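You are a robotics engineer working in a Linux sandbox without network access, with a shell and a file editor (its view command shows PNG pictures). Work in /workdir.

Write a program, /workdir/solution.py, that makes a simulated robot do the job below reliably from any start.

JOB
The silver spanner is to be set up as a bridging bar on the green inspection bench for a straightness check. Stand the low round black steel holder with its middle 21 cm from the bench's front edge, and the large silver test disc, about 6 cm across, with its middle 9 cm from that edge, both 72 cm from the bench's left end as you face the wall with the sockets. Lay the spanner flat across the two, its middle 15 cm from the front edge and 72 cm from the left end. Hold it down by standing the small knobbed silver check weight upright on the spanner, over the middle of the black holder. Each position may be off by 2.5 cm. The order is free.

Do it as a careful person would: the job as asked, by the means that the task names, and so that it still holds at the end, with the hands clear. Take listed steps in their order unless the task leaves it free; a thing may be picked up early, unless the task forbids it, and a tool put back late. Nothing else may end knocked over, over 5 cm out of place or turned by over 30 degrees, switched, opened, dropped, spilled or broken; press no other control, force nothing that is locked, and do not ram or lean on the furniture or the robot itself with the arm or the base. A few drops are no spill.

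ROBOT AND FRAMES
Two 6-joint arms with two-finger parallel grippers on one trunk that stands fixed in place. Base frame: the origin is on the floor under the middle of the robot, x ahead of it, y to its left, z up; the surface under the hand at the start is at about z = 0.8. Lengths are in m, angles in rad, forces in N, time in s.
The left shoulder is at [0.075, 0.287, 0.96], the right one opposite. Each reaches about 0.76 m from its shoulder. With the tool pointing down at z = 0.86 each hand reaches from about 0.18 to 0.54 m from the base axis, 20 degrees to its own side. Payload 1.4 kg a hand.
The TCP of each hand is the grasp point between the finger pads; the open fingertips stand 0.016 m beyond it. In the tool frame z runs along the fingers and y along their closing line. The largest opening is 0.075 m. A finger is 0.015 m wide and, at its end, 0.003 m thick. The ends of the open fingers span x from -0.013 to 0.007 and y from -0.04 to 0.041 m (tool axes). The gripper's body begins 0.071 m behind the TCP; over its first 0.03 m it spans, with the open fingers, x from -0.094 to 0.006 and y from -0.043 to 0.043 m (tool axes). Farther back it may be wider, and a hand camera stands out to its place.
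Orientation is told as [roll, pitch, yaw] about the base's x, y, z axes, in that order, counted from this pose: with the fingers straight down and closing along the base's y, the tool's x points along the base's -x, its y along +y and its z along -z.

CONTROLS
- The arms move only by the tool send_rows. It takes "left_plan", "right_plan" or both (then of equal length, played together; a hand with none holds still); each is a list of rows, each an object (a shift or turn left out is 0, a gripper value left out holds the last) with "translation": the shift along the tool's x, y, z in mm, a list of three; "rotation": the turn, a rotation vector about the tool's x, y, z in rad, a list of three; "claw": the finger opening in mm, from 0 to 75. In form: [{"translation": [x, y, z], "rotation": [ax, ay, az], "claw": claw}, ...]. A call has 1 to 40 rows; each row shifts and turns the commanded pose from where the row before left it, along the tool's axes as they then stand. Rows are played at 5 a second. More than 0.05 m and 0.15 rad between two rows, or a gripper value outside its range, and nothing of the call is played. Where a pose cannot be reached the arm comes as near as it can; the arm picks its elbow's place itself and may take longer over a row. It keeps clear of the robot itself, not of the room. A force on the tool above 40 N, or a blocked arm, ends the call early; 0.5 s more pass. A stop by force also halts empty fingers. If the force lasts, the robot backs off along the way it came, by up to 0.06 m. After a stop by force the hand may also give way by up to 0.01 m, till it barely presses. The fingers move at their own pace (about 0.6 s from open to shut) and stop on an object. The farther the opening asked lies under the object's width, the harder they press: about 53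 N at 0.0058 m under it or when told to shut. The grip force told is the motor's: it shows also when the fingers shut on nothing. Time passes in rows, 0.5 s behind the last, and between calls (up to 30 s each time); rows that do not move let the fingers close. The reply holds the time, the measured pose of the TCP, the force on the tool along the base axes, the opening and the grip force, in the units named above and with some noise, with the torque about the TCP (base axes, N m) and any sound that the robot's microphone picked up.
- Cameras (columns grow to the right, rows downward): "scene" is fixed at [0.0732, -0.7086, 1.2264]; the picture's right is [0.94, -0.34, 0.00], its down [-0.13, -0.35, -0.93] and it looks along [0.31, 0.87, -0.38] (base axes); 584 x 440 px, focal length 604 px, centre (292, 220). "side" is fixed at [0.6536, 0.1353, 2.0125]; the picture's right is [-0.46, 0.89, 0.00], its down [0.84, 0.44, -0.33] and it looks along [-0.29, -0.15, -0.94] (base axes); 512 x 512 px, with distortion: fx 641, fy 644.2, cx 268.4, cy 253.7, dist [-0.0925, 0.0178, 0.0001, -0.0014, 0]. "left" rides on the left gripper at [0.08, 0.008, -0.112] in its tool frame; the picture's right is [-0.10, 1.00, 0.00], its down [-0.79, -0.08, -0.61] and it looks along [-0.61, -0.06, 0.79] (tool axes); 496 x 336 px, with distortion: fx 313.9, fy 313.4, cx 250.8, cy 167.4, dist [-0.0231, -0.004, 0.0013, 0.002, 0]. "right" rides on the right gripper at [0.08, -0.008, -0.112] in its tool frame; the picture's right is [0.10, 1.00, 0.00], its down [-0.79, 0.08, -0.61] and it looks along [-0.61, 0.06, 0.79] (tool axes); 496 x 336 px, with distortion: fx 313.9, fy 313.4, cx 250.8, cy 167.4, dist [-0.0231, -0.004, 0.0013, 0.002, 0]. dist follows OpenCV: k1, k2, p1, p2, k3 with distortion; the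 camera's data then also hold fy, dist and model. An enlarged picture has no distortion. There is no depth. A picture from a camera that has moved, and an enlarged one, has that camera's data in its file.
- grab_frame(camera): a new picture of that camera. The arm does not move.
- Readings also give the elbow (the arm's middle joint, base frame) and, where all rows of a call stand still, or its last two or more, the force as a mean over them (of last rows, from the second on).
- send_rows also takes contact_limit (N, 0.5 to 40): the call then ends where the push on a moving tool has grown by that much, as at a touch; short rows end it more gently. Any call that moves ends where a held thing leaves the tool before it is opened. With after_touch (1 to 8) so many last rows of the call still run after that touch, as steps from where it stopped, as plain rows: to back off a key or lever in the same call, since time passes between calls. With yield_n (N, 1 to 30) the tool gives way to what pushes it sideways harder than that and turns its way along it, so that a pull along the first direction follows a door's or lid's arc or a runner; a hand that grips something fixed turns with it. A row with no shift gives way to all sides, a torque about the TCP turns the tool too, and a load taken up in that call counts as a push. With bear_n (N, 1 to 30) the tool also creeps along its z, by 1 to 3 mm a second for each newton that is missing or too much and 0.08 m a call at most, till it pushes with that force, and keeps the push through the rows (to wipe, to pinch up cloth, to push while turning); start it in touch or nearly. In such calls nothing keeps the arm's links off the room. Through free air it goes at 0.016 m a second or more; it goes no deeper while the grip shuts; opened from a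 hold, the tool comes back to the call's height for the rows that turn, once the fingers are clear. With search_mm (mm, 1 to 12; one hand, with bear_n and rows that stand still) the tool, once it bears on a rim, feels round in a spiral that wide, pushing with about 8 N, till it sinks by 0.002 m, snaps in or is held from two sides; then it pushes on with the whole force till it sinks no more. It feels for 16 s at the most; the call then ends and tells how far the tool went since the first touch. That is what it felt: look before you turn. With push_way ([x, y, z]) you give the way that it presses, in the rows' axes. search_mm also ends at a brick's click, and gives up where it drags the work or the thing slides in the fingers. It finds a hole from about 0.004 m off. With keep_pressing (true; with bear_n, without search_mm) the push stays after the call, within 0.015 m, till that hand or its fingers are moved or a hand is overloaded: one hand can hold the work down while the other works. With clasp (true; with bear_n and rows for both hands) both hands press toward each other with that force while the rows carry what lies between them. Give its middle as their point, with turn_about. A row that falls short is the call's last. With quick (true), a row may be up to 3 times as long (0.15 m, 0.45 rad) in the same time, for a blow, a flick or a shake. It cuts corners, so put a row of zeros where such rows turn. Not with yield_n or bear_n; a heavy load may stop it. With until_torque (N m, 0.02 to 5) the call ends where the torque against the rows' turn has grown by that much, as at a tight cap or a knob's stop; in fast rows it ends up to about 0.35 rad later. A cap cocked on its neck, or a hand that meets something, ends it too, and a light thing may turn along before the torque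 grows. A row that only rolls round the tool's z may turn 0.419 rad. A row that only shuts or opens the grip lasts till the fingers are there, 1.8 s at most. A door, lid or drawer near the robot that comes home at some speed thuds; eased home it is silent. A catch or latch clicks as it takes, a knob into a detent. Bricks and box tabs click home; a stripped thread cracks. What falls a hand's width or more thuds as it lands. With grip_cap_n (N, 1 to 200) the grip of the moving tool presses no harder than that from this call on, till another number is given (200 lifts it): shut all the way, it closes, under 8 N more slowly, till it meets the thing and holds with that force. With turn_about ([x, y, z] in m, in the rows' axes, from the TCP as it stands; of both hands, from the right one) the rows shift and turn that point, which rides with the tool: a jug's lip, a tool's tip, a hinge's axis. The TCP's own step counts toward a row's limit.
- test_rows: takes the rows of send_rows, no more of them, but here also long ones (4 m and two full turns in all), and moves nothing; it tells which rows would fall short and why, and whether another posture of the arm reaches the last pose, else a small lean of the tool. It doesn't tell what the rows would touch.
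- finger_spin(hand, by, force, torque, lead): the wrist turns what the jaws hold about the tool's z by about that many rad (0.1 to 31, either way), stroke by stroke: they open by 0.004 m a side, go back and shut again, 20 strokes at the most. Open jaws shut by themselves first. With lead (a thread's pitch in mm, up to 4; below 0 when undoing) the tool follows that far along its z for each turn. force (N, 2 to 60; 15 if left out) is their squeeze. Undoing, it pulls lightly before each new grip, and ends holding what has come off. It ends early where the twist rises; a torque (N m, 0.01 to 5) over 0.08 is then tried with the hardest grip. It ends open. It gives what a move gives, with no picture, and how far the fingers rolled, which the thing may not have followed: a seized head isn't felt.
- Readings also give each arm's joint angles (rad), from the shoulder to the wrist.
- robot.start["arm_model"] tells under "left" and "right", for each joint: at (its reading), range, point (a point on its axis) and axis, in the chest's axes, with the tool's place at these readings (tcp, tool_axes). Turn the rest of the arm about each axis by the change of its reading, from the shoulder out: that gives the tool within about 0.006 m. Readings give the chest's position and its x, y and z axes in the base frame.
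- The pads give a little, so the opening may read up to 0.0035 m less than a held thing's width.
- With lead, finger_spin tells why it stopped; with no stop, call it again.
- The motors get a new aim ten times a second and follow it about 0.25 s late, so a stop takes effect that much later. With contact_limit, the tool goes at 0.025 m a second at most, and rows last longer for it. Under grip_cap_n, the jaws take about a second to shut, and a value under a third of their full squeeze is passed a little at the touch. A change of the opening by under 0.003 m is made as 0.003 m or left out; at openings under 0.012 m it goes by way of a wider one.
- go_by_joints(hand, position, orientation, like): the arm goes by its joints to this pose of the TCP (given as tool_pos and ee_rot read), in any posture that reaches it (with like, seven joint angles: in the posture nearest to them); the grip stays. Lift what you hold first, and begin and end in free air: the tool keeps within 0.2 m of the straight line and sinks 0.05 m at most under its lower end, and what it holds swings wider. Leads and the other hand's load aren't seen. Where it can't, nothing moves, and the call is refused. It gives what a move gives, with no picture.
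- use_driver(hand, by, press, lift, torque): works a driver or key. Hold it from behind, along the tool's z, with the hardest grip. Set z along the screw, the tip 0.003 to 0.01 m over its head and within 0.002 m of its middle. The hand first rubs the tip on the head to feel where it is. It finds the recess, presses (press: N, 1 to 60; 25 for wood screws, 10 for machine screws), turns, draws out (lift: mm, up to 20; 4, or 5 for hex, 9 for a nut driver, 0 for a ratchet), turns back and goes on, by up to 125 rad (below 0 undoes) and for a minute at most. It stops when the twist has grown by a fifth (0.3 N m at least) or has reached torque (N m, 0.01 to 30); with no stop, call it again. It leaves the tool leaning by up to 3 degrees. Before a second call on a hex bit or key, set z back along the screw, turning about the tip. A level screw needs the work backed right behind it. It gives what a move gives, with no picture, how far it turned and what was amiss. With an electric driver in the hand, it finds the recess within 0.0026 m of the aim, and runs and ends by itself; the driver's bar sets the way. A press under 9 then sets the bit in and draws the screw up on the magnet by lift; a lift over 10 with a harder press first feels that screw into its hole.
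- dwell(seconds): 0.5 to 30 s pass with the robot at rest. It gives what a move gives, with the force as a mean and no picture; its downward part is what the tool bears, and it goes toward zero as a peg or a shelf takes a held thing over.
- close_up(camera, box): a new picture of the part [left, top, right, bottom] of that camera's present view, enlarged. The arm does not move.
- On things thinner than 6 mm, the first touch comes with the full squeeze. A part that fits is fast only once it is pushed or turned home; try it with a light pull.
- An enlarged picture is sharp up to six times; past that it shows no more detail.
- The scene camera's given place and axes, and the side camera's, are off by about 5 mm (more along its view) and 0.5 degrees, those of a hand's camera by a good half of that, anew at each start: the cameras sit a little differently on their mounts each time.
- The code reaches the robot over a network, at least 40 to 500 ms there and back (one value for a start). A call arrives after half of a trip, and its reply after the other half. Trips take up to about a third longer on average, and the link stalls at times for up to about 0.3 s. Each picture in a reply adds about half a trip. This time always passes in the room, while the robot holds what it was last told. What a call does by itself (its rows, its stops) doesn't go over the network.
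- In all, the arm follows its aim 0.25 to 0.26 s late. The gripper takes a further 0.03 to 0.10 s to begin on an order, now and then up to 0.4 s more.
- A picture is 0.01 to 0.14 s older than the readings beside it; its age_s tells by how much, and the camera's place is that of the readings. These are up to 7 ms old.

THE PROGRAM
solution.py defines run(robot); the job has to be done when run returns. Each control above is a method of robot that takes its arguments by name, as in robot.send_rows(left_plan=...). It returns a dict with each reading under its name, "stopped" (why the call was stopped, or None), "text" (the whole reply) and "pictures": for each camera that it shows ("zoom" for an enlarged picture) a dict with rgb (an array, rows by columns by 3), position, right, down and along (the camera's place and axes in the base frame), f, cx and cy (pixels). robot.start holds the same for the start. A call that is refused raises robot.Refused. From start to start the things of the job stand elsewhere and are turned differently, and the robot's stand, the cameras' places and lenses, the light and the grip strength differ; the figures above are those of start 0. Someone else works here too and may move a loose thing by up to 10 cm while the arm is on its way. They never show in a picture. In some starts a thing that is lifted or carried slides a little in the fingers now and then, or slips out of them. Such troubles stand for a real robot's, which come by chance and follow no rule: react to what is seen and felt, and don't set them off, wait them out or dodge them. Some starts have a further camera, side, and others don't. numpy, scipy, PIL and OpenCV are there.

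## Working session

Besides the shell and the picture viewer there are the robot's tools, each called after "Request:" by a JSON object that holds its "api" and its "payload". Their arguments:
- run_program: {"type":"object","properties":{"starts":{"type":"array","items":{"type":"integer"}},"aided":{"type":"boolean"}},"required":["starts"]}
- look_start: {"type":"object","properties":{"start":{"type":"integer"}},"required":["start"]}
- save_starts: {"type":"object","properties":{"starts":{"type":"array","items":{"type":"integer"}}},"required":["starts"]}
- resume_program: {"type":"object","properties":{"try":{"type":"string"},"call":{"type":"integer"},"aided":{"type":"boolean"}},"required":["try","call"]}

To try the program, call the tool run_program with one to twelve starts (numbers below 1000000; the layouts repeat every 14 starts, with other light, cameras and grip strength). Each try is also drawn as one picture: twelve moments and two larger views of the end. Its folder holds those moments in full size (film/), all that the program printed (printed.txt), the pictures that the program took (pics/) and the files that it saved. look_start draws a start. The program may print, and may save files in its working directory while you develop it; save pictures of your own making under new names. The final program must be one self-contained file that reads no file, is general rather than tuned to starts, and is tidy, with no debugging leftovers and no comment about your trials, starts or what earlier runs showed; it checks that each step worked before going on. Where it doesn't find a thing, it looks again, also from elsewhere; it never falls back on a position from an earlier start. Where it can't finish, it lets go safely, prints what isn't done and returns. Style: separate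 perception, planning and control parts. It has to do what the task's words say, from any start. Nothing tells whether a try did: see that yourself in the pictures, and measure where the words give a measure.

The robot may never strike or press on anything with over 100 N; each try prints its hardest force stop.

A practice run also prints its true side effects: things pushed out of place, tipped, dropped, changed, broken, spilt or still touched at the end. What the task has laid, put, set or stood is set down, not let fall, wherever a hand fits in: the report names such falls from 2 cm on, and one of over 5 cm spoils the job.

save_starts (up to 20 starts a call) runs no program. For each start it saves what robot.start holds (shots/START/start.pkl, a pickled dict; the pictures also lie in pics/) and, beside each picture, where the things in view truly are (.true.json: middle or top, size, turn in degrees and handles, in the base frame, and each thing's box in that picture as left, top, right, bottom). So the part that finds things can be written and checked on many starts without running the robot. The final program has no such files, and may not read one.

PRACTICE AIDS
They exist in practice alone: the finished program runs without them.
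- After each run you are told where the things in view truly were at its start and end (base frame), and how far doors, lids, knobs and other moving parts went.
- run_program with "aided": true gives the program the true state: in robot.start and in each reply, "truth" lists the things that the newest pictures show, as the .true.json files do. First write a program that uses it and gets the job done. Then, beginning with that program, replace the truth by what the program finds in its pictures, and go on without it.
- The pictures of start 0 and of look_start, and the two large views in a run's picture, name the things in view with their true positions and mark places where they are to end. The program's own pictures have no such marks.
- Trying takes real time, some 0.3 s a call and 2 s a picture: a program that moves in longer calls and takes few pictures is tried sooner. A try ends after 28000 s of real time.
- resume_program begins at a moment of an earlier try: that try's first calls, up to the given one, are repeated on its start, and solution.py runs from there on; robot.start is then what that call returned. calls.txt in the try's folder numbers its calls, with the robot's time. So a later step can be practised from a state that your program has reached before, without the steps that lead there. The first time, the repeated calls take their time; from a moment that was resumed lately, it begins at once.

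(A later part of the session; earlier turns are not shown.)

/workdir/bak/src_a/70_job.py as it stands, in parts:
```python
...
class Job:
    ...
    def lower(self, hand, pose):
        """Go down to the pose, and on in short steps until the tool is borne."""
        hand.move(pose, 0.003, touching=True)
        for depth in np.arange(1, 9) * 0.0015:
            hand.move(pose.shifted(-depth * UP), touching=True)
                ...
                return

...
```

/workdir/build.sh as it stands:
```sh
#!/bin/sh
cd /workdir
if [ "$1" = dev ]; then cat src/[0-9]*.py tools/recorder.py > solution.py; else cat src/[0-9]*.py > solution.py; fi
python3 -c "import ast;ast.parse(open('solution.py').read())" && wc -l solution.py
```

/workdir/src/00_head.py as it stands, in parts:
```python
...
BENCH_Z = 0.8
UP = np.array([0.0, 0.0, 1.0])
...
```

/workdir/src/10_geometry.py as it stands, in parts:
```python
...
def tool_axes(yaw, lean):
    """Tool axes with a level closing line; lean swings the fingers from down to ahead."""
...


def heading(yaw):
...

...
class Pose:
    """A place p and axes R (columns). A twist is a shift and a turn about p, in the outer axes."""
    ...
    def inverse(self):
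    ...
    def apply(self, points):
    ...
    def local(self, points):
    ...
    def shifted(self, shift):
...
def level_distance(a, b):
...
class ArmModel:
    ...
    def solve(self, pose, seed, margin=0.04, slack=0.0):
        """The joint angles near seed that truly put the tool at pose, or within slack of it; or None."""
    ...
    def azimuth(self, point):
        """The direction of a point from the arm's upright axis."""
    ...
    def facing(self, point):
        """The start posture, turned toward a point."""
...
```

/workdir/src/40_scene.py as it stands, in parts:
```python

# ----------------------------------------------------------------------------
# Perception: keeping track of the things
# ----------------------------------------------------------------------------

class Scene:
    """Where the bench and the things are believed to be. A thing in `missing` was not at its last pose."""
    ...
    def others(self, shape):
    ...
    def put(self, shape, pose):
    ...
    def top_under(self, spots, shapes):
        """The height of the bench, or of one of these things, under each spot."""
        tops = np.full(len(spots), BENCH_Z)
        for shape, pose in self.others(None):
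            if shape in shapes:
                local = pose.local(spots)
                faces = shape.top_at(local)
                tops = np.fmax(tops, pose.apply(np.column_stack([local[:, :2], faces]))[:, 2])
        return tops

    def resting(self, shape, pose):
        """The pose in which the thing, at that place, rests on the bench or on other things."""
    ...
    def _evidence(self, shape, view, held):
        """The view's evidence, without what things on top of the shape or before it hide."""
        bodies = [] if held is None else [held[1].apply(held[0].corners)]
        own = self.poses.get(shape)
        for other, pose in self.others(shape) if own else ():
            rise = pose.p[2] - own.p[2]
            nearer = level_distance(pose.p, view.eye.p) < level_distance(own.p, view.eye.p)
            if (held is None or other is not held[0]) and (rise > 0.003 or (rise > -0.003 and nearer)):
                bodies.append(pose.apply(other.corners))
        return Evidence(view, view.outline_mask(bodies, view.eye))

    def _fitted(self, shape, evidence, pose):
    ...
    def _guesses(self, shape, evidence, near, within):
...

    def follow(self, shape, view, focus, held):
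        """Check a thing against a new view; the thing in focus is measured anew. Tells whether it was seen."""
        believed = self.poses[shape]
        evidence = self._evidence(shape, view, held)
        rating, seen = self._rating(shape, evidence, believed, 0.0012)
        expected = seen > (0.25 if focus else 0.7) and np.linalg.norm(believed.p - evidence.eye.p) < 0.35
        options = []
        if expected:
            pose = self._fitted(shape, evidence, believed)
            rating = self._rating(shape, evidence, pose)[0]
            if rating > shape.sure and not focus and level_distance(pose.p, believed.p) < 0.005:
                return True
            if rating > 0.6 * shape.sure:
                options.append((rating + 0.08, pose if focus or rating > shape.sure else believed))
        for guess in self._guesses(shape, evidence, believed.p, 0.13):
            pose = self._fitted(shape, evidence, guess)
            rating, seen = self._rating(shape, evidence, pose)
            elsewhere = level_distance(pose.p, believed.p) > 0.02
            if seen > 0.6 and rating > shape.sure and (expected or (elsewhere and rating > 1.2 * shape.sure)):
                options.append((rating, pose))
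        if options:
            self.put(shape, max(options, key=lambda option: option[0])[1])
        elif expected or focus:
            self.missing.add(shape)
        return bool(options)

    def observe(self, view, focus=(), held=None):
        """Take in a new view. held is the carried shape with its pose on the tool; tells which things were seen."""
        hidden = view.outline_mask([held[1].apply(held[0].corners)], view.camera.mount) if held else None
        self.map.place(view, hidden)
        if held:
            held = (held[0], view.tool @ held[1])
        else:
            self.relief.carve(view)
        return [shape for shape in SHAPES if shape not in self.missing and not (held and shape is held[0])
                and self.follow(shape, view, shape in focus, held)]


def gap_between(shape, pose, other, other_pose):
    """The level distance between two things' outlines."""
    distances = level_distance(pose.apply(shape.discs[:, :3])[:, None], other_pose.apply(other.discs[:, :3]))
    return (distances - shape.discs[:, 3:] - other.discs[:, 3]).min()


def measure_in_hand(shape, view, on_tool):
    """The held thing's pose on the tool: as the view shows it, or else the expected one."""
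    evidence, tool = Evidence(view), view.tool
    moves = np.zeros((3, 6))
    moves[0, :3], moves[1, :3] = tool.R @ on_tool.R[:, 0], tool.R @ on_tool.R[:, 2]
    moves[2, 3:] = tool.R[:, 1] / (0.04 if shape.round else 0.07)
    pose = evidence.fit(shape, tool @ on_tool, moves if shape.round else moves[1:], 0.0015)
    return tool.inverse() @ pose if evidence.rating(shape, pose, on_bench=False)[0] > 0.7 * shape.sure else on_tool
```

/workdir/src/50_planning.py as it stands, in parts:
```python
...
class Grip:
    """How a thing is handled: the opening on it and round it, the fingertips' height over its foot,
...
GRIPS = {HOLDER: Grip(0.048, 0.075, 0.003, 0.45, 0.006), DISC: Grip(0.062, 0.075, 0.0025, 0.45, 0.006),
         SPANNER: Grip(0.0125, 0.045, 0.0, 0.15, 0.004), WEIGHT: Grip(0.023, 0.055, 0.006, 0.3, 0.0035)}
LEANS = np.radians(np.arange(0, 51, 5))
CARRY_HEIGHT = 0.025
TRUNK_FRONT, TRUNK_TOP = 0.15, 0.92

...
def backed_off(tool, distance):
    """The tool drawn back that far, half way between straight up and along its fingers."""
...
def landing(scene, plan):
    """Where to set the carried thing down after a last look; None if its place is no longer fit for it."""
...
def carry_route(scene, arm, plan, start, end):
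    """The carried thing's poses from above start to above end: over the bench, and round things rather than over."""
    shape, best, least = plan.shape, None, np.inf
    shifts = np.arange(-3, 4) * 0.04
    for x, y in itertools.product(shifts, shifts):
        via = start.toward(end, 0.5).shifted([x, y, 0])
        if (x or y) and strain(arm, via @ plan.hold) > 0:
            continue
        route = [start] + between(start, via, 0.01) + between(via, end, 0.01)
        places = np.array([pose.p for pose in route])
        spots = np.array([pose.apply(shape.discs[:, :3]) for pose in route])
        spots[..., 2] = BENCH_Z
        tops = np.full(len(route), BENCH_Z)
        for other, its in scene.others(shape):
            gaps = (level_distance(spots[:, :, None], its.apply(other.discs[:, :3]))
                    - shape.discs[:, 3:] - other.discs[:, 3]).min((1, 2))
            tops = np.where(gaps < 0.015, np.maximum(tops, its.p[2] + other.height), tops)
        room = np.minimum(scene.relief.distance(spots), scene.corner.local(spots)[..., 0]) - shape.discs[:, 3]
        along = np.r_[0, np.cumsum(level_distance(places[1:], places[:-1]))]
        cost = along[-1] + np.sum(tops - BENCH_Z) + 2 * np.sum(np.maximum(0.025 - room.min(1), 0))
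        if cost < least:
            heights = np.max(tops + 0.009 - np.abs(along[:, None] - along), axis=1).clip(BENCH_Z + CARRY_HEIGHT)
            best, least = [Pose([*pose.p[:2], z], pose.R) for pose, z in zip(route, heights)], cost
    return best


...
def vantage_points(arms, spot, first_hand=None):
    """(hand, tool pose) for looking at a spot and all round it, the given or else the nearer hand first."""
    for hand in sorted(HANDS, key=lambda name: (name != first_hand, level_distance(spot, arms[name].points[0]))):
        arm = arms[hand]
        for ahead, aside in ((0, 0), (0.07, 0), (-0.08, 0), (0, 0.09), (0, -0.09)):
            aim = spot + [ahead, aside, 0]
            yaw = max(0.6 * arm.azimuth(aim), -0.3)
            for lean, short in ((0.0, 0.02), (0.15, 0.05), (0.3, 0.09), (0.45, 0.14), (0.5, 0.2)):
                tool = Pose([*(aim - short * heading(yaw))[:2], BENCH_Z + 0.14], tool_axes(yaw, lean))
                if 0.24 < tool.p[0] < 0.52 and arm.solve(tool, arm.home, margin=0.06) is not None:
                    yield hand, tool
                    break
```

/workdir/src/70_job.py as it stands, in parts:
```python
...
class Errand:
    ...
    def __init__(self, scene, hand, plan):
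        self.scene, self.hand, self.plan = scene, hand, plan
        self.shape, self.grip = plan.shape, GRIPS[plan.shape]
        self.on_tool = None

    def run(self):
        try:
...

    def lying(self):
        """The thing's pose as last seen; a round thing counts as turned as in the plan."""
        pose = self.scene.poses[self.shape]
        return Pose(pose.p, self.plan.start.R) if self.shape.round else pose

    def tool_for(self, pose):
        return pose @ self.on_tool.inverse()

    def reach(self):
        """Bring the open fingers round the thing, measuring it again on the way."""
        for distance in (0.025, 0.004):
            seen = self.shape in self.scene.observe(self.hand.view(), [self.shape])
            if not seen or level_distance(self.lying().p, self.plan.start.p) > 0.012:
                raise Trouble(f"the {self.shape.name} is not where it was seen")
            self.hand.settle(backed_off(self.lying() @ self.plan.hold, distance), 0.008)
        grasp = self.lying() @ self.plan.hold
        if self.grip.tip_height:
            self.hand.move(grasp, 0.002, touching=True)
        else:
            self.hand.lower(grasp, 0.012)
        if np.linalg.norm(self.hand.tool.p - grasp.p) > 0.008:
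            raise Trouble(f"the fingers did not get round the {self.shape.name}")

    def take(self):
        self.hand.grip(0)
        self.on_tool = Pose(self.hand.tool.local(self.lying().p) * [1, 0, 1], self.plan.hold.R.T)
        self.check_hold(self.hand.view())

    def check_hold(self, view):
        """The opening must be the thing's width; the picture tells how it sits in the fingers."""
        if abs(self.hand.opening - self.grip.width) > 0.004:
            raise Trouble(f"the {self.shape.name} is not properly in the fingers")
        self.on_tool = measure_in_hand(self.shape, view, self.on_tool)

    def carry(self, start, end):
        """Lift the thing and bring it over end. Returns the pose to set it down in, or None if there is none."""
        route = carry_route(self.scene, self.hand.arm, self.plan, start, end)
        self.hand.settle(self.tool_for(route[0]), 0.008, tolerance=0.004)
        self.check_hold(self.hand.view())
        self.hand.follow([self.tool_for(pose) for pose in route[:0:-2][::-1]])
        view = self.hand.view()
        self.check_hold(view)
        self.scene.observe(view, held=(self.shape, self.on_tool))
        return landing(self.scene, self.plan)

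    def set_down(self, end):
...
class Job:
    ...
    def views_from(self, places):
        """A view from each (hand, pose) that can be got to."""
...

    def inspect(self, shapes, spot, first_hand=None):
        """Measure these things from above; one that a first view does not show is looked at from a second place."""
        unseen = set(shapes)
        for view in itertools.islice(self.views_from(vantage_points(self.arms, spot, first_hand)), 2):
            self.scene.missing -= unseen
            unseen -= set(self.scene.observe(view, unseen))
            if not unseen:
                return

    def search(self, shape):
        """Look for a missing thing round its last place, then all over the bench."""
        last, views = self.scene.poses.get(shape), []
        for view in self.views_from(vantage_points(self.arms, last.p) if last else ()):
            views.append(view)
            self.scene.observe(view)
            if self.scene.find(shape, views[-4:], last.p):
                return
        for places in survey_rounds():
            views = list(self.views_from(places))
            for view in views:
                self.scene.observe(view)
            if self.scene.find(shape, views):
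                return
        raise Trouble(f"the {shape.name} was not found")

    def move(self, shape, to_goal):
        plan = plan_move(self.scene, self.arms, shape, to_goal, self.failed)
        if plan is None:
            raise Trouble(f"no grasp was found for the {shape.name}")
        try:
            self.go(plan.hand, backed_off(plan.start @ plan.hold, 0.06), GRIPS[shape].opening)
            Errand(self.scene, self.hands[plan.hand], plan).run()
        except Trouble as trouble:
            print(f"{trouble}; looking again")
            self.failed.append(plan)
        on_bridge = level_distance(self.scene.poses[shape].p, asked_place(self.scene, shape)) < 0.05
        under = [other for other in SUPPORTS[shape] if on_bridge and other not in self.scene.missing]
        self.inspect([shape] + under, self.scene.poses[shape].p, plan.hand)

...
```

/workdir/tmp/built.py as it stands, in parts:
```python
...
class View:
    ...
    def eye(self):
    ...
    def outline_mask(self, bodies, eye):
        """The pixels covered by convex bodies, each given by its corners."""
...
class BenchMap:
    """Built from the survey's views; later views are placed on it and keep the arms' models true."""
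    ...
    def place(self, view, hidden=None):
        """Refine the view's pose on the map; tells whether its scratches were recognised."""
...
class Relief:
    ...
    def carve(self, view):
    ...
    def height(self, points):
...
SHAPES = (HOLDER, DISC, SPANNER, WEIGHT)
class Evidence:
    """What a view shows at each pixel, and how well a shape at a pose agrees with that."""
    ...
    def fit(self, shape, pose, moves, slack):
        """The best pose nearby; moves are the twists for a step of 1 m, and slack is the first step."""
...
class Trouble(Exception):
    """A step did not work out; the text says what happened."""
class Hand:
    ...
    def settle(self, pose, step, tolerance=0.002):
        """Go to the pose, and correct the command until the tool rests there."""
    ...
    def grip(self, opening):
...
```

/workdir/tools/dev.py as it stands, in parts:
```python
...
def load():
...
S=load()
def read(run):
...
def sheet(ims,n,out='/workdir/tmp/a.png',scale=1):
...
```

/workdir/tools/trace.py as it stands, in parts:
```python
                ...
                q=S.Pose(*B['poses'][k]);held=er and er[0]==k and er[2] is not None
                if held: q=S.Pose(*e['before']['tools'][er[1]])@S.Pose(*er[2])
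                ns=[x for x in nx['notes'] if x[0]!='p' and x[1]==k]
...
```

```bash
cd /workdir && python3 tools/trace.py 010_start1; echo; python3 tools/trace.py 010_start6 38 260
```

```text
40 l reach map h[-2 2 0] r0.85/1.0 d[-1 1 0] r0.23/0.6
45 l reach map h[-2 2 0] r0.84/1.0
49 l take  H[2 3 -2] tilt 2/0 z-2 r0.91/0.7
52 l carry  H[1 1 -1] tilt 0/2 z27 r0.92/0.7
54 l carry map H[1 1 -2] tilt 1/3 z33 r0.91/0.7 d[-1 1 0] r0.22/1.0
58 l set_down  H[2 -0 -2] tilt 0/1 z6 r0.91/0.7
65 l inspect map h[-0 1 0] r0.77/1.0 d[-1 1 0] r0.74/0.7 s[-2 1 0] r0.00/0.0 w[-1 0 -0] r0.16/1.0
68 r reach map h[-0 1 0] r0.77/0.6 d[-2 0 0] r0.85/1.0
70 r reach map d[-1 0 0] r0.81/1.0
74 r take  D[1 1 -1] tilt 2/0 z-0 r0.93/0.7
78 r carry  D[1 3 1] tilt 0/1 z25 r0.86/0.7
80 r carry map h[-0 1 0] r0.23/0.8 D[0 3 1] tilt 1/2 z30 r0.90/0.7 s[-2 1 0] r0.66/0.5
84 r set_down  D[-0 1 -0] tilt 0/1 z7 r0.90/0.7
90 r inspect map h[-0 1 0] r0.82/0.7 d[-1 0 0] r0.56/1.0 s[-2 1 0] r0.66/0.2 w[-1 0 -0] r0.19/1.0
93 l reach map s[-2 1 0] r0.87/0.5
96 l reach map s[-3 1 0] r0.86/0.6
102 l take  S[-3 1 -5] tilt 3/1 z-6 r0.64/0.3
105 l carry  S[-3 1 -5] tilt 2/2 z27 r0.73/0.3
107 l carry map S[-1 1 -6] tilt 1/6 z25 r0.67/0.3
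110 l set_down  S[0 -0 -5] tilt 2/8 z25 r0.72/0.3
116 l inspect map h[0 1 0] r0.59/0.5 d[-1 -0 0] r0.71/0.4 s[-1 1 1] r0.74/0.9 w[-1 0 -0] r0.62/1.0
119 r reach map s[-1 1 1] r0.11/0.8 w[0 5 -0] r0.01/1.0
123 r inspect map h[0 1 0] r0.25/0.3 d[-1 -0 0] r0.59/0.6 s[-1 1 1] r0.08/0.9 w[0 -1 -0] r0.65/1.0
125 r reach map s[-1 1 1] r0.04/0.7 w[-1 -1 -0] r0.65/1.0
127 r reach map w[-0 -1 -0] r0.63/1.0
131 r take  W[-4 -1 3] tilt 1/0 z4 r0.74/0.6
133 r carry  W[-2 -0 2] tilt 1/1 z22 r0.77/0.6
135 r carry map s[-1 1 1] r0.13/0.7 W[-4 2 2] tilt 0/0 z38 r0.81/0.6
138 r set_down  W[-2 1 2] tilt 0/0 z31 r0.83/0.6
144 r inspect map h[-2 2 0] r0.65/0.5 d[-1 -0 0] r0.00/0.0 MISSING s[-1 -0 -4] r0.70/0.3 w[-3 0 4] r0.51/1.0
146 r inspect map h[-2 2 0] r0.76/0.4 d[-1 -0 0] r0.00/0.0 MISSING s[-1 -0 -4] r0.25/0.1 w[-3 0 4] r0.51/1.0
148 r search map h[-2 2 0] r0.60/0.6 s[4 2 -3] r0.70/0.9 w[-3 0 4] r0.48/1.0

40 l reach map h[4 -3 0] r0.81/1.0 d[4 -2 0] r0.29/0.7 s[5 -3 0] r0.13/1.0
42 l reach map h[3 -2 0] r0.69/1.0 d[4 -2 0] r0.26/1.0 s[5 -3 0] r0.50/0.9
46 l take  H[3 -1 0] tilt 0/0 z0 r0.26/0.7
51 l carry  H[2 -3 2] tilt 1/0 z33 r0.16/0.8
53 l carry map H[8 -3 1] tilt 2/0 z24 r0.38/0.8 d[84 85 0] r0.57/0.9 s[5 -3 0] r0.06/1.0
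57 l set_down  H[3 -1 0] tilt 4/2 z11 r0.63/0.7
63 l inspect map h[4 -3 0] r0.68/1.0 d[3 -1 0] r0.67/1.0 s[5 -3 0] r0.79/0.5 w[5 -2 -0] r0.67/1.0
66 r reach map h[4 -3 0] r0.21/1.0 d[3 -3 0] r0.77/1.0
71 r reach map h[4 -3 0] r0.37/1.0 d[3 -2 0] r0.72/1.0
76 r take  D[7 -0 -2] tilt 1/0 z-2 r0.72/0.8
80 r carry  D[11 1 1] tilt 2/2 z25 r0.81/0.8
82 r carry map h[4 -3 0] r0.33/1.0 D[4 1 -2] tilt 3/3 z32 r0.85/0.8 s[5 -3 0] r0.70/0.8
86 r set_down  D[7 -1 -0] tilt 0/1 z8 r0.84/0.8
92 r inspect map h[4 -3 0] r0.71/1.0 d[5 -3 0] r0.78/1.0 s[5 -3 0] r0.16/0.4 w[5 -2 -0] r0.68/1.0
95 l reach map h[4 -3 0] r0.22/0.8 s[3 -3 0] r0.82/0.5
98 l reach map h[4 -3 0] r0.22/1.0 s[3 -3 0] r0.80/0.6
103 l take  S[2 -1 -1] tilt 3/1 z-2 r0.82/0.6
107 l carry  S[2 -3 -1] tilt 1/2 z23 r0.76/0.6
109 l carry map h[4 -3 0] r0.22/1.0 S[3 -3 -0] tilt 2/4 z37 r0.64/0.6
111 l set_down  S[2 -3 -0] tilt 3/4 z26 r0.62/0.6
117 l inspect map h[4 -3 0] r0.41/0.5 MISSING d[4 -2 0] r0.77/0.9 s[-1 -4 -5] r0.64/1.0 w[5 -2 -0] r0.64/1.0
119 l inspect map h[7 -2 0] r0.53/0.6 d[4 -2 0] r0.18/0.2 s[-1 -4 -5] r0.09/1.0 w[5 -2 -0] r0.63/1.0
122 r reach map h[7 -2 0] r0.63/0.7 s[3 -2 1] r0.82/0.6 w[5 -2 -0] r0.46/0.5
127 r reach map h[7 -2 0] r0.23/0.7 s[3 -2 1] r0.78/0.6
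137 r inspect map h[5 -2 0] r0.71/0.5 d[4 -3 0] r0.59/0.4 s[3 -3 1] r0.69/0.8 w[5 -2 -0] r0.45/0.3
139 r reach map w[5 -2 -0] r0.72/1.0
141 r reach map h[5 -2 0] r0.19/1.0 s[3 -3 1] r0.12/0.8 w[5 -2 -0] r0.66/1.0
145 r take  W[4 -3 0] tilt 0/0 z1 r0.72/0.6
148 r carry  W[4 -0 0] tilt 1/0 z25 r0.78/0.6
150 r carry map s[3 -3 1] r0.27/0.4 W[4 -0 0] tilt 2/1 z41 r0.72/0.6
155 r set_down  W[6 -1 4] tilt 0/2 z33 r0.80/0.6
161 r inspect map h[6 -2 0] r0.75/0.5 d[4 -3 0] r0.02/0.1 MISSING s[1 -2 -4] r0.82/0.4 w[1 -3 3] r0.59/1.0
163 r inspect map h[6 -2 0] r0.82/0.5 d[4 -3 0] r0.00/0.0 MISSING s[1 -2 -4] r0.46/0.3 w[1 -3 3] r0.61/1.0
165 r search map h[6 -2 0] r0.62/0.5 s[13 -2 -3] r0.75/0.9 w[1 -3 3] r0.60/1.0
167 r reach map w[1 -3 3] r0.73/1.0
172 r reach map s[13 -2 -3] r0.09/0.6 w[2 -2 3] r0.66/1.0
176 r take  W[4 -4 1] tilt 0/1 z24 r0.68/0.7
180 r carry  W[4 -4 1] tilt 1/1 z31 r0.73/0.7
182 r carry map s[13 -3 -3] r0.11/0.7 W[5 -4 -0] tilt 0/1 z24 r0.75/0.7
185 r set_down  W[4 -3 1] tilt 0/1 z9 r0.71/0.7
191 r inspect map h[6 -2 0] r0.71/0.4 d[5 -3 0] r0.66/0.3 s[13 -3 -3] r0.18/0.7 w[4 -2 -0] r0.72/1.0
193 r reach map h[6 -2 0] r0.19/1.0 s[3 -3 1] r0.81/0.5
198 r reach map s[3 -3 1] r0.78/0.6
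208 r inspect map h[6 -1 0] r0.73/0.5 d[5 -4 0] r0.62/0.3 s[3 -4 1] r0.69/0.8 w[4 -2 -0] r0.70/1.0
210 r reach map h[6 -1 0] r0.15/1.0 s[3 -4 1] r0.16/0.6 w[4 -2 -0] r0.75/1.0
213 r reach map h[6 -1 0] r0.20/1.0 s[3 -4 1] r0.13/0.5 w[5 -1 -0] r0.69/1.0
217 r take  W[8 -1 -1] tilt 3/0 z-1 r0.72/0.6
220 r carry  W[5 -1 1] tilt 2/3 z27 r0.79/0.6
222 r carry map h[6 -1 0] r0.24/0.7 s[3 -4 1] r0.26/0.3 W[5 1 2] tilt 1/1 z44 r0.73/0.6
224 r set_down  W[4 -1 1] tilt 0/1 z33 r0.77/0.6
230 r inspect map h[6 -2 0] r0.72/0.5 d[5 -4 0] r0.01/0.1 MISSING s[1 -3 -4] r0.82/0.4 w[0 -3 3] r0.61/1.0
232 r inspect map h[6 -2 0] r0.87/0.5 d[5 -4 0] r0.00/0.0 MISSING s[1 -3 -4] r0.24/0.6 w[0 -3 3] r0.63/1.0
234 r search map h[6 -2 0] r0.53/0.5 s[13 -3 -3] r0.75/0.9 w[0 -3 3] r0.61/1.0
236 r reach map s[13 -3 -3] r0.10/0.7 w[1 -3 3] r0.60/1.0
238 r reach map s[13 -3 -3] r0.49/0.2 w[0 -3 3] r0.60/1.0
242 r take  W[3 -2 2] tilt 1/1 z26 r0.68/0.7
245 r carry  W[3 -1 2] tilt 0/1 z28 r0.75/0.7
247 r carry map s[13 -2 -3] r0.04/0.7 W[4 -3 1] tilt 0/1 z22 r0.75/0.7
252 r set_down  W[4 -2 1] tilt 0/1 z8 r0.73/0.7
258 r inspect map h[6 -2 0] r0.59/0.4 d[5 -3 0] r0.00/0.0 s[13 -2 -3] r0.19/0.5 w[4 -2 -0] r0.70/1.0
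```

```bash
cd /workdir && cat > tmp/v1.py <<'E'
import sys;sys.path.insert(0,'tools')
from dev import *
ims=[]
for run,cs in (('010_start1',(102,105,110)),('010_start6',(53,111,117))):
    d=pickle.load(open(f'runs/{run}/calls.pkl','rb'));L=d['log']
    for c in cs:
        e=L[c-1];ims.append(e['reply']['pictures'][e['kw']['camera']]['rgb'])
        T={t['name']:t for t in e['reply']['truth']};print(run,c,T.get('spanner'))
    if run=='010_start6':
        for n in L[117]['notes']: print(n)
sheet(ims,3)
E
python3 tmp/v1.py
```

```text
010_start1 102 {'name': 'spanner', 'centre': [0.423, 0.256, 0.804], 'size': [0.174, 0.03, 0.009], 'yaw': 0.0, 'tilt': 1, 'foot_top_z': [0.798, 0.809], 'handles': [[0.424, 0.255, 0.804]]}
010_start1 105 {'name': 'spanner', 'centre': [0.426, 0.256, 0.837], 'size': [0.174, 0.03, 0.009], 'yaw': 0.0, 'tilt': 2, 'foot_top_z': [0.829, 0.845], 'handles': [[0.426, 0.256, 0.837]]}
010_start1 110 {'name': 'spanner', 'centre': [0.426, -0.052, 0.835], 'size': [0.174, 0.03, 0.009], 'yaw': 0.0, 'tilt': 8, 'foot_top_z': [0.819, 0.851], 'handles': [[0.427, -0.053, 0.835]]}
010_start6 53 {'name': 'spanner', 'centre': [0.539, 0.098, 0.804], 'size': [0.174, 0.03, 0.009], 'yaw': 0.0, 'tilt': 1, 'foot_top_z': [0.798, 0.809], 'handles': [[0.54, 0.097, 0.804]]}
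010_start6 111 {'name': 'spanner', 'centre': [0.485, -0.103, 0.831], 'size': [0.174, 0.03, 0.009], 'yaw': 0.0, 'tilt': 4, 'foot_top_z': [0.82, 0.842], 'handles': [[0.485, -0.104, 0.831]]}
010_start6 117 {'name': 'spanner', 'centre': [0.485, -0.105, 0.82], 'size': [0.174, 0.03, 0.009], 'yaw': 0.0, 'tilt': 1, 'foot_top_z': [0.815, 0.826], 'handles': [[0.486, -0.105, 0.82]]}
('p', True, array([ 0.,  0., -0.,  0.,  0.,  0.]))
('f', 'holder', array([ 0.6, -0.1,  0.8]), 0.407929663024105, 0.4862712323665619)
('f', 'disc', array([ 0.4, -0.1,  0.8]), 0.8472686774266317, 0.9123382568359375)
('f', 'disc', array([ 0.4, -0.1,  0.8]), 0.7679736826005412, 0.90625)
('f', 'disc', array([ 0.4, -0.1,  0.8]), 0.767713095903111, 0.90625)
('f', 'disc', array([ 0.4, -0.1,  0.8]), 0.767555777012121, 0.90625)
('f', 'disc', array([ 0.4, -0.1,  0.8]), 0.767955176893122, 0.90625)
('f', 'spanner', array([ 0.5, -0.1,  0.8]), 0.7905665548717807, 1.0)
('f', 'spanner', array([ 0.5, -0.1,  0.8]), 0.6384814116254216, 1.0)
('f', 'spanner', array([ 0.5, -0.1,  0.8]), 0.4819615523916585, 1.0)
('f', 'spanner', array([ 0.5, -0.1,  0.8]), 0.47999381054948553, 1.0)
('f', 'spanner', array([ 0.5, -0.1,  0.8]), 0.39509989015086944, 1.0)
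('f', 'spanner', array([ 0.5, -0.1,  0.8]), 0.3221977735267584, 1.0)
('f', 'spanner', array([ 0.5, -0.1,  0.8]), 0.47088872532838333, 1.0)
('f', 'weight', array([ 0.4, -0.2,  0.8]), 0.6101131607487057, 1.0)
('f', 'weight', array([ 0.4, -0.2,  0.8]), 0.6383508424047419, 1.0)
```

View /workdir/tmp/a.png

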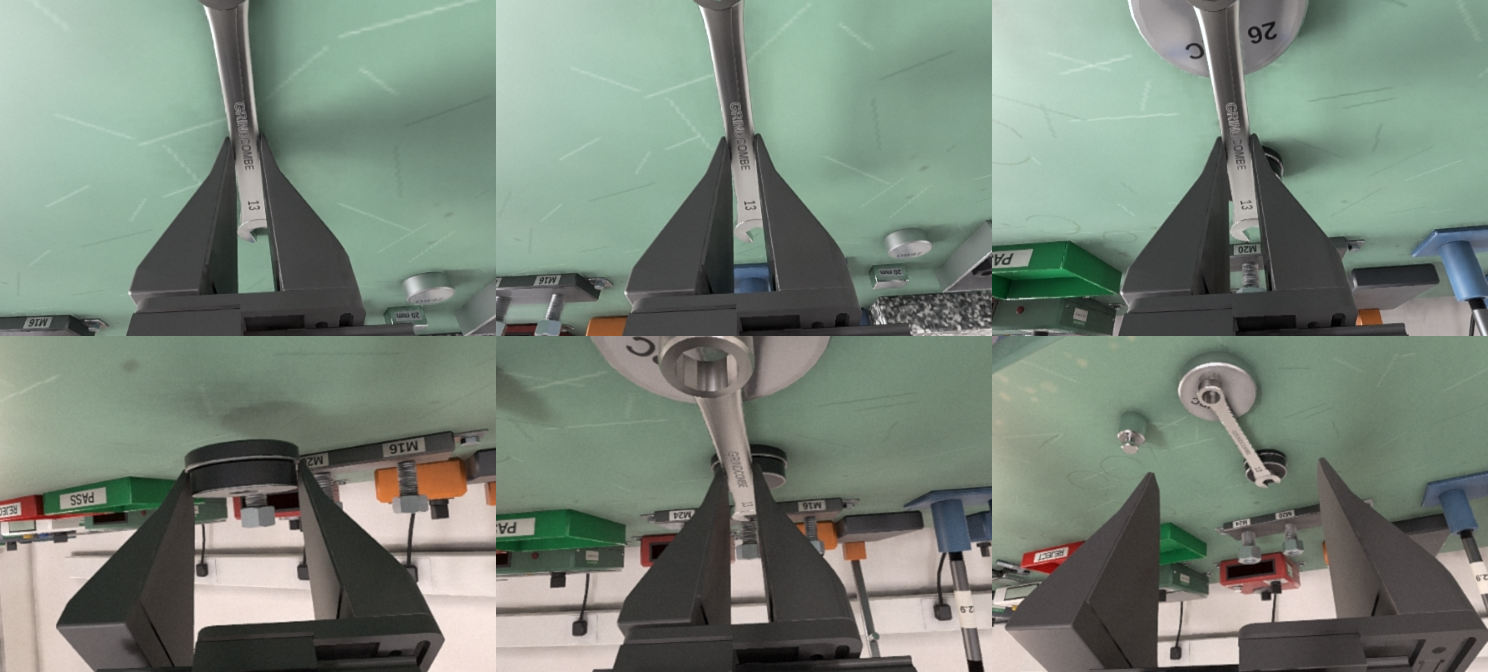

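```bash
cd /workdir && cat > tools/ed.py <<'E'
def sub(f,a,b):
    f='/workdir/src/'+f if not f.startswith('/') else f
    s=open(f).read();assert s.count(a)==1,(f,a,s.count(a));open(f,'w').write(s.replace(a,b))
def span(f,a,b,new):
    """replace from a up to (not including) b; b None = end of file"""
    f='/workdir/src/'+f if not f.startswith('/') else f
    s=open(f).read();assert s.count(a)==1,(f,a,s.count(a));i=s.index(a);j=len(s) if b is None else s.index(b,i);open(f,'w').write(s[:i]+new+s[j:])
E
PYTHONPATH=tools python3 - <<'E'
from ed import *
f='40_scene.py'
sub(f,'''        for shape, pose in self.others(None):
            if shape in shapes:''','''        for shape, pose in self.poses.items():
            if shape in shapes:''')
span(f,'    def follow(','def gap_between','''    def follow(self, shape, view, focus, held):
        """Check a thing against a new view; a thing in focus is measured anew. Tells whether it was seen."""
        believed = self.poses[shape]
        if np.linalg.norm(believed.p - view.eye.p) > (0.42 if focus else 0.33):
            return False
        evidence = self._evidence(shape, view, held)
        if self._rating(shape, evidence, believed)[1] < (0.25 if focus else 0.7):
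            return False
        pose = self._fitted(shape, evidence, believed)
        rating = self._rating(shape, evidence, pose)[0]
        if rating > shape.sure and not focus and level_distance(pose.p, believed.p) < 0.005:
            return True
        options = []
        if rating > 0.6 * shape.sure:
            options.append((rating + 0.08, pose if focus or rating > shape.sure else believed))
        for guess in self._guesses(shape, evidence, believed.p, 0.13):
            pose = self._fitted(shape, evidence, guess)
            rating, seen = self._rating(shape, evidence, pose)
            if seen > 0.6 and rating > shape.sure:
                options.append((rating, pose))
        if options:
            self.put(shape, max(options, key=lambda option: option[0])[1])
        else:
            self.missing.add(shape)
        return bool(options)

    def observe(self, view, focus=(), held=None):
        """Take in a new view, perhaps of a hand that holds something; tells which things were seen."""
        self.map.place(view, held and view.outline_mask([held.corners], view.camera.mount))
        if held is None:
            self.relief.carve(view)
        return [shape for shape in SHAPES if shape not in self.missing and not (held and shape is held.shape)
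                and self.follow(shape, view, shape in focus, held)]


''')
sub(f,"bodies = [] if held is None else [held[1].apply(held[0].corners)]","bodies = [] if held is None else [view.tool.apply(held.corners)]")
sub(f,"other is not held[0])","other is not held.shape)")
span(f,'def measure_in_hand',None,'''class Held:
    """A thing in the fingers. Its pose on the tool follows where pictures show that a round thing has slid."""

    def __init__(self, shape, on_tool):
        self.shape, self.on_tool, self.shown = shape, on_tool, None

    @property
    def corners(self):
        return self.on_tool.apply(self.shape.corners)

    def update(self, view):
        if not self.shape.round:
            return
        evidence, tool, before = Evidence(view), view.tool, self.shown or self.on_tool
        moves = np.zeros((3, 6))
        moves[0, :3], moves[1, :3], moves[2, 3:] = tool.R[:, 0], tool.R[:, 2], tool.R[:, 1] / 0.03
        now = tool.inverse() @ evidence.fit(self.shape, tool @ before, moves, 0.002)
        old, new = (evidence.rating(self.shape, tool @ each, on_bench=False)[0] for each in (before, now))
        if self.shown is None:
            self.shown = now
        elif new > max(self.shape.sure, old + 0.15):
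            self.on_tool, self.shown = now @ before.inverse() @ self.on_tool, now
''')
f='50_planning.py'
sub(f,"SPANNER: Grip(0.0125, 0.045, 0.0,","SPANNER: Grip(0.0125, 0.045, -0.002,")
sub(f,"heights = np.max(tops + 0.009 - np.abs(along[:, None] - along), axis=1)","rise = 0.01 if shape.round else 0.016\n            heights = np.max(tops + rise - np.abs(along[:, None] - along), axis=1)")
span(f,"        for ahead, aside in ((0, 0), (0.07",None,'''        for ahead, aside in ((0, 0), (-0.03, 0.06), (0.07, 0), (-0.08, 0), (0, -0.09), (0, 0.12)):
            aim = spot + [ahead, aside, 0]
            yaw = max(0.6 * arm.azimuth(aim), -0.3)
            for lean in (0.0, 0.15, 0.3, 0.45, 0.55):
                x, y, _ = aim - VIEW_HEIGHT * np.tan(0.6 + lean) * heading(yaw)
                tool = Pose([max(x, 0.24), y, BENCH_Z + VIEW_HEIGHT], tool_axes(yaw, lean))
                if x < 0.52 and arm.solve(tool, arm.facing(tool.p), margin=0.06) is not None:
                    yield hand, tool
                    break
''')
sub(f,"CARRY_HEIGHT = 0.025\n","CARRY_HEIGHT, VIEW_HEIGHT = 0.025, 0.12\n")
f='70_job.py'
span(f,"        self.on_tool = None\n\n    def run","    def lying",'''        self.held = None

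    def run(self):
        try:
            self.reach()
            self.take()
            self.carry(self.plan.start, self.plan.end)
            end = landing(self.scene, self.plan)
            if end is None or not self.set_down(end):
                self.carry(self.plan.end, self.plan.start)
                self.set_down(self.plan.start)
                raise Trouble(f"the place for the {self.shape.name} is not as expected")
            self.note_place()
        finally:
            self.let_go()

''')
span(f,"    def tool_for","\n\n# ------",'''    def tool_for(self, pose):
        return pose @ self.held.on_tool.inverse()

    def carried(self):
        return self.hand.tool @ self.held.on_tool

    def reach(self):
        """Bring the open fingers round the thing, measuring it again on the way."""
        for distance in (0.025, 0.006):
            seen = self.shape in self.scene.observe(self.hand.view(), [self.shape])
            if not seen or level_distance(self.lying().p, self.plan.start.p) > 0.012:
                raise Trouble(f"the {self.shape.name} is not where it was seen")
            self.hand.settle(backed_off(self.lying() @ self.plan.hold, distance), 0.008)
        grasp = self.lying() @ self.plan.hold
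        if self.lying().p[2] + self.grip.tip_height < BENCH_Z:
            self.hand.lower(grasp, 0.012)
        else:
            self.hand.move(grasp, 0.002, touching=True)
        if np.linalg.norm(self.hand.tool.p - grasp.p) > 0.008:
            raise Trouble(f"the fingers did not get round the {self.shape.name}")

    def take(self):
        self.hand.grip(0)
        self.held = Held(self.shape, Pose(self.hand.tool.local(self.lying().p) * [1, 0, 1], self.plan.hold.R.T))
        self.check_hold()

    def check_hold(self):
        """The opening must be the thing's width; a new view, which is returned, tells how it sits in the fingers."""
        if abs(self.hand.opening - self.grip.width) > 0.004:
            raise Trouble(f"the {self.shape.name} is not properly in the fingers")
        view = self.hand.view()
        self.held.update(view)
        return view

    def carry(self, start, end):
        """Lift the thing, bring it over end and look at that place."""
        route = carry_route(self.scene, self.hand.arm, self.plan, start, end)
        self.hand.settle(self.tool_for(route[0]), 0.008, tolerance=0.004)
        self.check_hold()
        self.hand.follow([self.tool_for(pose) for pose in route[:0:-2][::-1]])
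        self.scene.observe(self.check_hold(), held=self.held)

    def set_down(self, end):
        """Lower the thing until it is borne, again if it comes down off its place; tells whether it is at its height."""
        for _ in range(3):
            self.hand.settle(self.tool_for(end.shifted(0.008 * UP)), 0.005)
            self.check_hold()
            borne = self.hand.lower(self.tool_for(end), 0.018) and self.carried().p[2] < end.p[2] + 0.01
            if borne and level_distance(self.carried().p, end.p) < self.grip.accuracy:
                break
        return borne

    def note_place(self):
        self.scene.put(self.shape, self.scene.resting(self.shape, self.carried()))
        self.held = None

    def let_go(self):
        """Open the hand and draw it back. What it still holds after trouble is lowered first."""
        if self.held:
            with contextlib.suppress(Trouble):
                if self.hand.opening > 0.003:
                    self.hand.lower(self.hand.tool, 0.08)
            self.note_place()
        self.hand.grip(self.grip.opening)
        self.hand.move(backed_off(self.hand.tool, np.clip(BENCH_Z + 0.09 - self.hand.tool.p[2], 0, 0.06)), 0.012)
''')
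span(f,"    def inspect(","    def search",'''    def inspect(self, shapes, first_hand):
        """Measure these things from above, from up to three places; what none of them shows is missing."""
        unseen, spot = set(shapes), np.mean([self.scene.poses[shape].p for shape in shapes], axis=0)
        for view in itertools.islice(self.views_from(vantage_points(self.arms, spot, first_hand)), 3):
            self.scene.missing -= unseen
            unseen -= set(self.scene.observe(view, unseen))
            if not unseen:
                return
        self.scene.missing |= unseen

''')
sub(f,"self.inspect([shape] + under, self.scene.poses[shape].p, plan.hand)","self.inspect([shape] + under, plan.hand)")
E
cat > tools/recorder.py <<'E'


# dev only: record every call and the program's beliefs
import pickle, sys as _sys
_notes = []
_P = lambda p: p and (p.p.copy(), p.R.copy())
def _state(scene):
    return dict(poses={k.name: _P(p) for k, p in scene.poses.items()}, missing=[k.name for k in scene.missing], corner=_P(scene.corner))
class _Rec:
    def __init__(s, robot):
        s.robot, s.start, s.Refused, s.log = robot, robot.start, robot.Refused, []
    def __getattr__(s, name):
        def call(**kw):
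            reply = getattr(s.robot, name)(**kw)
            f, where, belief = _sys._getframe(1), [], {}
            while f:
                where.append(f.f_code.co_name); me = f.f_locals.get('self')
                if isinstance(me, Job):
                    belief['tools'] = {n: _P(h.tool) for n, h in me.hands.items()}
                    belief['cams'] = {n: (_P(h.camera.mount), h.camera.grey) for n, h in me.hands.items()}
                    if me.scene: belief.update(_state(me.scene))
                if isinstance(me, Errand):
                    belief['errand'] = (me.shape.name, me.hand.name, me.held and _P(me.held.on_tool))
                f = f.f_back
            s.log.append(dict(call=name, kw=kw, reply=dict(reply), where=where[::-1][-9:], before=belief, notes=_notes[:]))
            del _notes[:]
            return reply
        return call
_rating = Scene._rating
def _noting(self, shape, evidence, pose, *a, **k):
    r = _rating(self, shape, evidence, pose, *a, **k)
    if _sys._getframe(1).f_code.co_name == 'follow': _notes.append(('f', shape.name, pose.p, float(r[0]), float(r[1])))
    return r
Scene._rating = _noting
_erating = Evidence.rating
def _enoting(self, shape, pose, *a, **k):
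    r = _erating(self, shape, pose, *a, **k)
    if _sys._getframe(2).f_code.co_name == 'update': _notes.append(('h', shape.name, pose.p, float(r[0]), float(r[1])))
    return r
Evidence.rating = _enoting
_place = BenchMap.place
def _placing(self, view, *a):
    r = _place(self, view, *a); _notes.append(('p', r, view.residue)); return r
BenchMap.place = _placing
_run = run
def run(robot):
    rec = _Rec(robot)
    try:
        _run(rec)
    finally:
        pickle.dump(dict(start=dict(robot.start), log=rec.log), open('calls.pkl', 'wb'))
E
PYTHONPATH=tools python3 - <<'E'
from ed import *
f='/workdir/tools/trace.py'
span(f,"                if held: q=","            pl=",'''                if held: q=S.Pose(*B['tools'][er[1]])@S.Pose(*er[2])
                ns=[x for x in nx['notes'] if x[0]!='p' and x[1]==k];chg=k in e['before'].get('poses',{}) and np.linalg.norm(B['poses'][k][0]-e['before']['poses'][k][0])
                if not (held or chg or len(ns)>2 or k in B['missing']): continue
                s=k[0].upper() if held else k[0]
                if n in T: s+=I((q.apply([0,0,MID[k]])-T[n]['centre'])*1000)+(' t%.0f/%s z%.0f'%(np.degrees(q.tilt),T[n].get('tilt'),q.p[2]*1000-800) if held else '')
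                if ns: s+=' r'+','.join('%.0f'%(100*x[3]) for x in ns[:2])+('' if len(ns)<3 else ',%.0f'%(100*max(x[3] for x in ns[2:])))+'/%.1f'%ns[0][4]
                s+=(' JUMP%.0f'%(chg*1000) if chg>.006 else '')+(' MISSING' if k in B['missing'] else '');out.append(s)
''')
E
./build.sh dev
```

```text
1772 solution.py
```

Request:
{"api": "run_program", "payload": {"starts": [6,0,2,5], "aided": true}}

```text
start 6: the program ran to its end; ended at 215 s after 151 calls; force stops 0; side effects: none; picture: runs/011_start6/film.png
truly, at the start (base frame, m): threaded bolt holder middle [0.679, 0.038, 0.809], turned -13.0 degrees; inspection bench front top [0.47, -0.1, 0.8], turned -90.0 degrees; hardness test block middle [0.653, -0.182, 0.807], turned -142.0 degrees; spanner middle [0.539, 0.098, 0.804], turned 0.0 degrees; check weight middle [0.425, -0.194, 0.818], turned 29.0 degrees; m-twenty-four gauged nut middle [0.73, -0.195, 0.855], turned -90.0 degrees; m-sixteen hex nut middle [0.672, 0.45, 0.81], turned -67.0 degrees; bare steel zero plate middle [0.66, 0.347, 0.807], turned -83.0 degrees; m-sixteen hex nut middle [0.672, 0.512, 0.81], turned -54.0 degrees; m-twenty gauged nut middle [0.73, -0.12, 0.854], turned -90.0 degrees
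truly, at the end (base frame, m): threaded bolt holder middle [0.548, -0.104, 0.809], turned -11.0 degrees; inspection bench front top [0.47, -0.1, 0.8], turned -90.0 degrees; hardness test block middle [0.42, -0.1, 0.807], turned -141.0 degrees; spanner middle [0.484, -0.1, 0.82], turned -1.0 degrees; check weight middle [0.55, -0.102, 0.841], turned 20.0 degrees
truly, parts that move: coating thickness gauge power switch turns from 0 (shut) to 90 (open) degrees: 0 at the start, 0 to 0 on the way, 0 at the end; coating thickness gauge zero button slides from 0 (shut) to 4 (open) mm: -0 at the start, -0 to -0 on the way, -0 at the end; torque checker power switch turns from 0 (shut) to 90 (open) degrees: 0 at the start, 0 to 0 on the way, 0 at the end; torque checker clear button slides from 0 (shut) to 4 (open) mm: -0 at the start, -0 to -0 on the way, -0 at the end
the spanner is not where it was seen; looking again
The bridging bar is set up.

start 0: the program ran to its end; ended at 233 s after 139 calls; force stops 0; side effects: none; picture: runs/011_start0/film.png
truly, at the start (base frame, m): threaded bolt holder middle [0.573, -0.055, 0.809], turned -36.0 degrees; inspection bench front top [0.37, -0.05, 0.8], turned -90.0 degrees; hardness test block middle [0.496, -0.141, 0.807], turned -96.0 degrees; spanner middle [0.475, 0.092, 0.804], turned 0.0 degrees; check weight middle [0.369, -0.214, 0.818], turned 127.0 degrees; m-twenty-four gauged nut middle [0.63, -0.145, 0.855], turned -90.0 degrees; m-sixteen test stud middle [0.64, 0.113, 0.933], turned -90.0 degrees; m-twenty gauged nut middle [0.63, -0.07, 0.854], turned -90.0 degrees; m-sixteen test stud middle [0.64, 0.183, 0.933], turned -90.0 degrees; m-sixteen gauged nut middle [0.63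, 0.005, 0.853], turned -90.0 degrees; m-sixteen test stud middle [0.64, 0.253, 0.933], turned -90.0 degrees; sorting tray middle [0.62, -0.34, 0.815], turned -90.0 degrees; stud rack middle [0.64, 0.183, 0.834], turned -90.0 degrees; bare steel zero plate middle [0.56, 0.338, 0.807], turned -83.0 degrees
truly, at the end (base frame, m): threaded bolt holder middle [0.445, -0.051, 0.809], turned -16.0 degrees; inspection bench front top [0.37, -0.05, 0.8], turned -90.0 degrees; hardness test block middle [0.321, -0.05, 0.807], turned -71.0 degrees; spanner middle [0.38, -0.047, 0.82], turned 1.0 degrees; check weight middle [0.447, -0.046, 0.841], turned 125.0 degrees; m-sixteen hex nut middle [0.572, 0.503, 0.81], turned -54.0 degrees; m-sixteen hex nut middle [0.572, 0.441, 0.81], turned -67.0 degrees; m-sixteen hex nut middle [0.572, 0.565, 0.81], turned -38.0 degrees; sample tray middle [0.6, 0.503, 0.812], turned -90.0 degrees; bare steel zero plate middle [0.56, 0.338, 0.807], turned -83.0 degrees; m-sixteen hex bolt middle [0.62, -0.53, 0.813], turned -170.0 degrees; sorting tray middle [0.62, -0.53, 0.815], turned -90.0 degrees; m-sixteen hex nut middle [0.628, 0.503, 0.81], turned -67.0 degrees; m-sixteen hex nut middle [0.628, 0.441, 0.81], turned -55.0 degrees; sorting tray middle [0.62, -0.34, 0.815], turned -90.0 degrees; m-sixteen hex nut middle [0.628, 0.565, 0.81], turned -81.0 degrees
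truly, parts that move: coating thickness gauge power switch turns from 0 (shut) to 90 (open) degrees: 0 at the start, 0 to 0 on the way, 0 at the end; torque checker power switch turns from 0 (shut) to 90 (open) degrees: 0 at the start, 0 to 0 on the way, 0 at the end; coating thickness gauge zero button slides from 0 (shut) to 4 (open) mm: -0 at the start, -0 to -0 on the way, -0 at the end
the disc is not where it was seen; looking again
The bridging bar is set up.

start 2: the program ran to its end; ended at 260 s after 176 calls; force stops 0; side effects: none; picture: runs/011_start2/film.png
truly, at the start (base frame, m): threaded bolt holder middle [0.592, -0.047, 0.809], turned 148.0 degrees; inspection bench front top [0.42, -0.1, 0.8], turned -90.0 degrees; hardness test block middle [0.588, -0.164, 0.807], turned 93.0 degrees; spanner middle [0.476, 0.176, 0.804], turned 0.0 degrees; check weight middle [0.371, -0.162, 0.818], turned 125.0 degrees; m-twenty-four gauged nut middle [0.68, -0.195, 0.855], turned -90.0 degrees; m-twenty gauged nut middle [0.68, -0.12, 0.854], turned -90.0 degrees; m-sixteen gauged nut middle [0.68, -0.045, 0.853], turned -90.0 degrees; sorting tray middle [0.67, -0.39, 0.815], turned -90.0 degrees; m-sixteen test stud middle [0.69, 0.123, 0.933], turned -90.0 degrees
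truly, at the end (base frame, m): threaded bolt holder middle [0.499, -0.104, 0.809], turned 144.0 degrees; inspection bench front top [0.42, -0.1, 0.8], turned -90.0 degrees; hardness test block middle [0.366, -0.104, 0.807], turned 103.0 degrees; spanner middle [0.437, -0.104, 0.82], turned 1.0 degrees; check weight middle [0.498, -0.104, 0.841], turned 118.0 degrees; m-sixteen hex nut middle [0.622, 0.513, 0.81], turned -54.0 degrees; m-sixteen hex nut middle [0.622, 0.451, 0.81], turned -67.0 degrees; m-sixteen hex nut middle [0.622, 0.575, 0.81], turned -38.0 degrees; bare steel zero plate middle [0.61, 0.348, 0.807], turned -83.0 degrees; sample tray middle [0.65, 0.513, 0.812], turned -90.0 degrees; sorting tray middle [0.67, -0.39, 0.815], turned -90.0 degrees; m-sixteen hex bolt middle [0.67, -0.58, 0.813], turned -170.0 degrees; m-sixteen hex nut middle [0.678, 0.513, 0.81], turned -67.0 degrees; m-sixteen hex nut middle [0.678, 0.451, 0.81], turned -55.0 degrees; sorting tray middle [0.67, -0.58, 0.815], turned -90.0 degrees
truly, parts that move: coating thickness gauge power switch turns from 0 (shut) to 90 (open) degrees: 0 at the start, 0 to 0 on the way, 0 at the end; coating thickness gauge zero button slides from 0 (shut) to 4 (open) mm: -0 at the start, -0 to -0 on the way, -0 at the end; torque checker power switch turns from 0 (shut) to 90 (open) degrees: 0 at the start, 0 to 0 on the way, 0 at the end; torque checker clear button slides from 0 (shut) to 4 (open) mm: -0 at the start, -0 to -0 on the way, -0 at the end
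the right arm did not finish a move: stopped in row 6 (right hand): the held thing left the tool; the commanded pose is now the measured one; looking again
the disc is not where it was seen; looking again
the right arm did not finish a move: stopped in row 1 (right hand): the held thing left the tool; the commanded pose is now the measured one; looking again
The bridging bar is set up.

start 5: the program ran to its end; ended at 168 s after 149 calls; force stops 0; side effects: none; picture: runs/011_start5/film.png
truly, at the start (base frame, m): threaded bolt holder middle [0.625, -0.05, 0.809], turned -41.0 degrees; inspection bench front top [0.47, -0.1, 0.8], turned -90.0 degrees; hardness test block middle [0.663, -0.245, 0.807], turned -60.0 degrees; spanner middle [0.493, 0.022, 0.804], turned 0.0 degrees; check weight middle [0.409, -0.315, 0.818], turned -158.0 degrees; m-twenty-four gauged nut middle [0.73, -0.195, 0.855], turned -90.0 degrees
truly, at the end (base frame, m): threaded bolt holder middle [0.547, -0.103, 0.809], turned -42.0 degrees; inspection bench front top [0.47, -0.1, 0.8], turned -90.0 degrees; hardness test block middle [0.425, -0.099, 0.807], turned -22.0 degrees; spanner middle [0.484, -0.098, 0.82], turned 0.0 degrees; check weight middle [0.553, -0.097, 0.841], turned -148.0 degrees; m-sixteen hex nut middle [0.672, 0.52, 0.81], turned -38.0 degrees; m-sixteen hex nut middle [0.672, 0.458, 0.81], turned -54.0 degrees; m-sixteen hex nut middle [0.672, 0.396, 0.81], turned -67.0 degrees; sample tray middle [0.7, 0.458, 0.812], turned -90.0 degrees
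truly, parts that move: coating thickness gauge power switch turns from 0 (shut) to 90 (open) degrees: 0 at the start, 0 to 0 on the way, 0 at the end; coating thickness gauge zero button slides from 0 (shut) to 4 (open) mm: -0 at the start, -0 to -0 on the way, -0 at the end; torque checker power switch turns from 0 (shut) to 90 (open) degrees: 0 at the start, 0 to 0 on the way, 0 at the end; demagnetiser power switch turns from 0 (shut) to 90 (open) degrees: 0 at the start, 0 to 0 on the way, 0 at the end; torque checker clear button slides from 0 (shut) to 4 (open) mm: -0 at the start, -0 to -0 on the way, -0 at the end
The bridging bar is set up.
```

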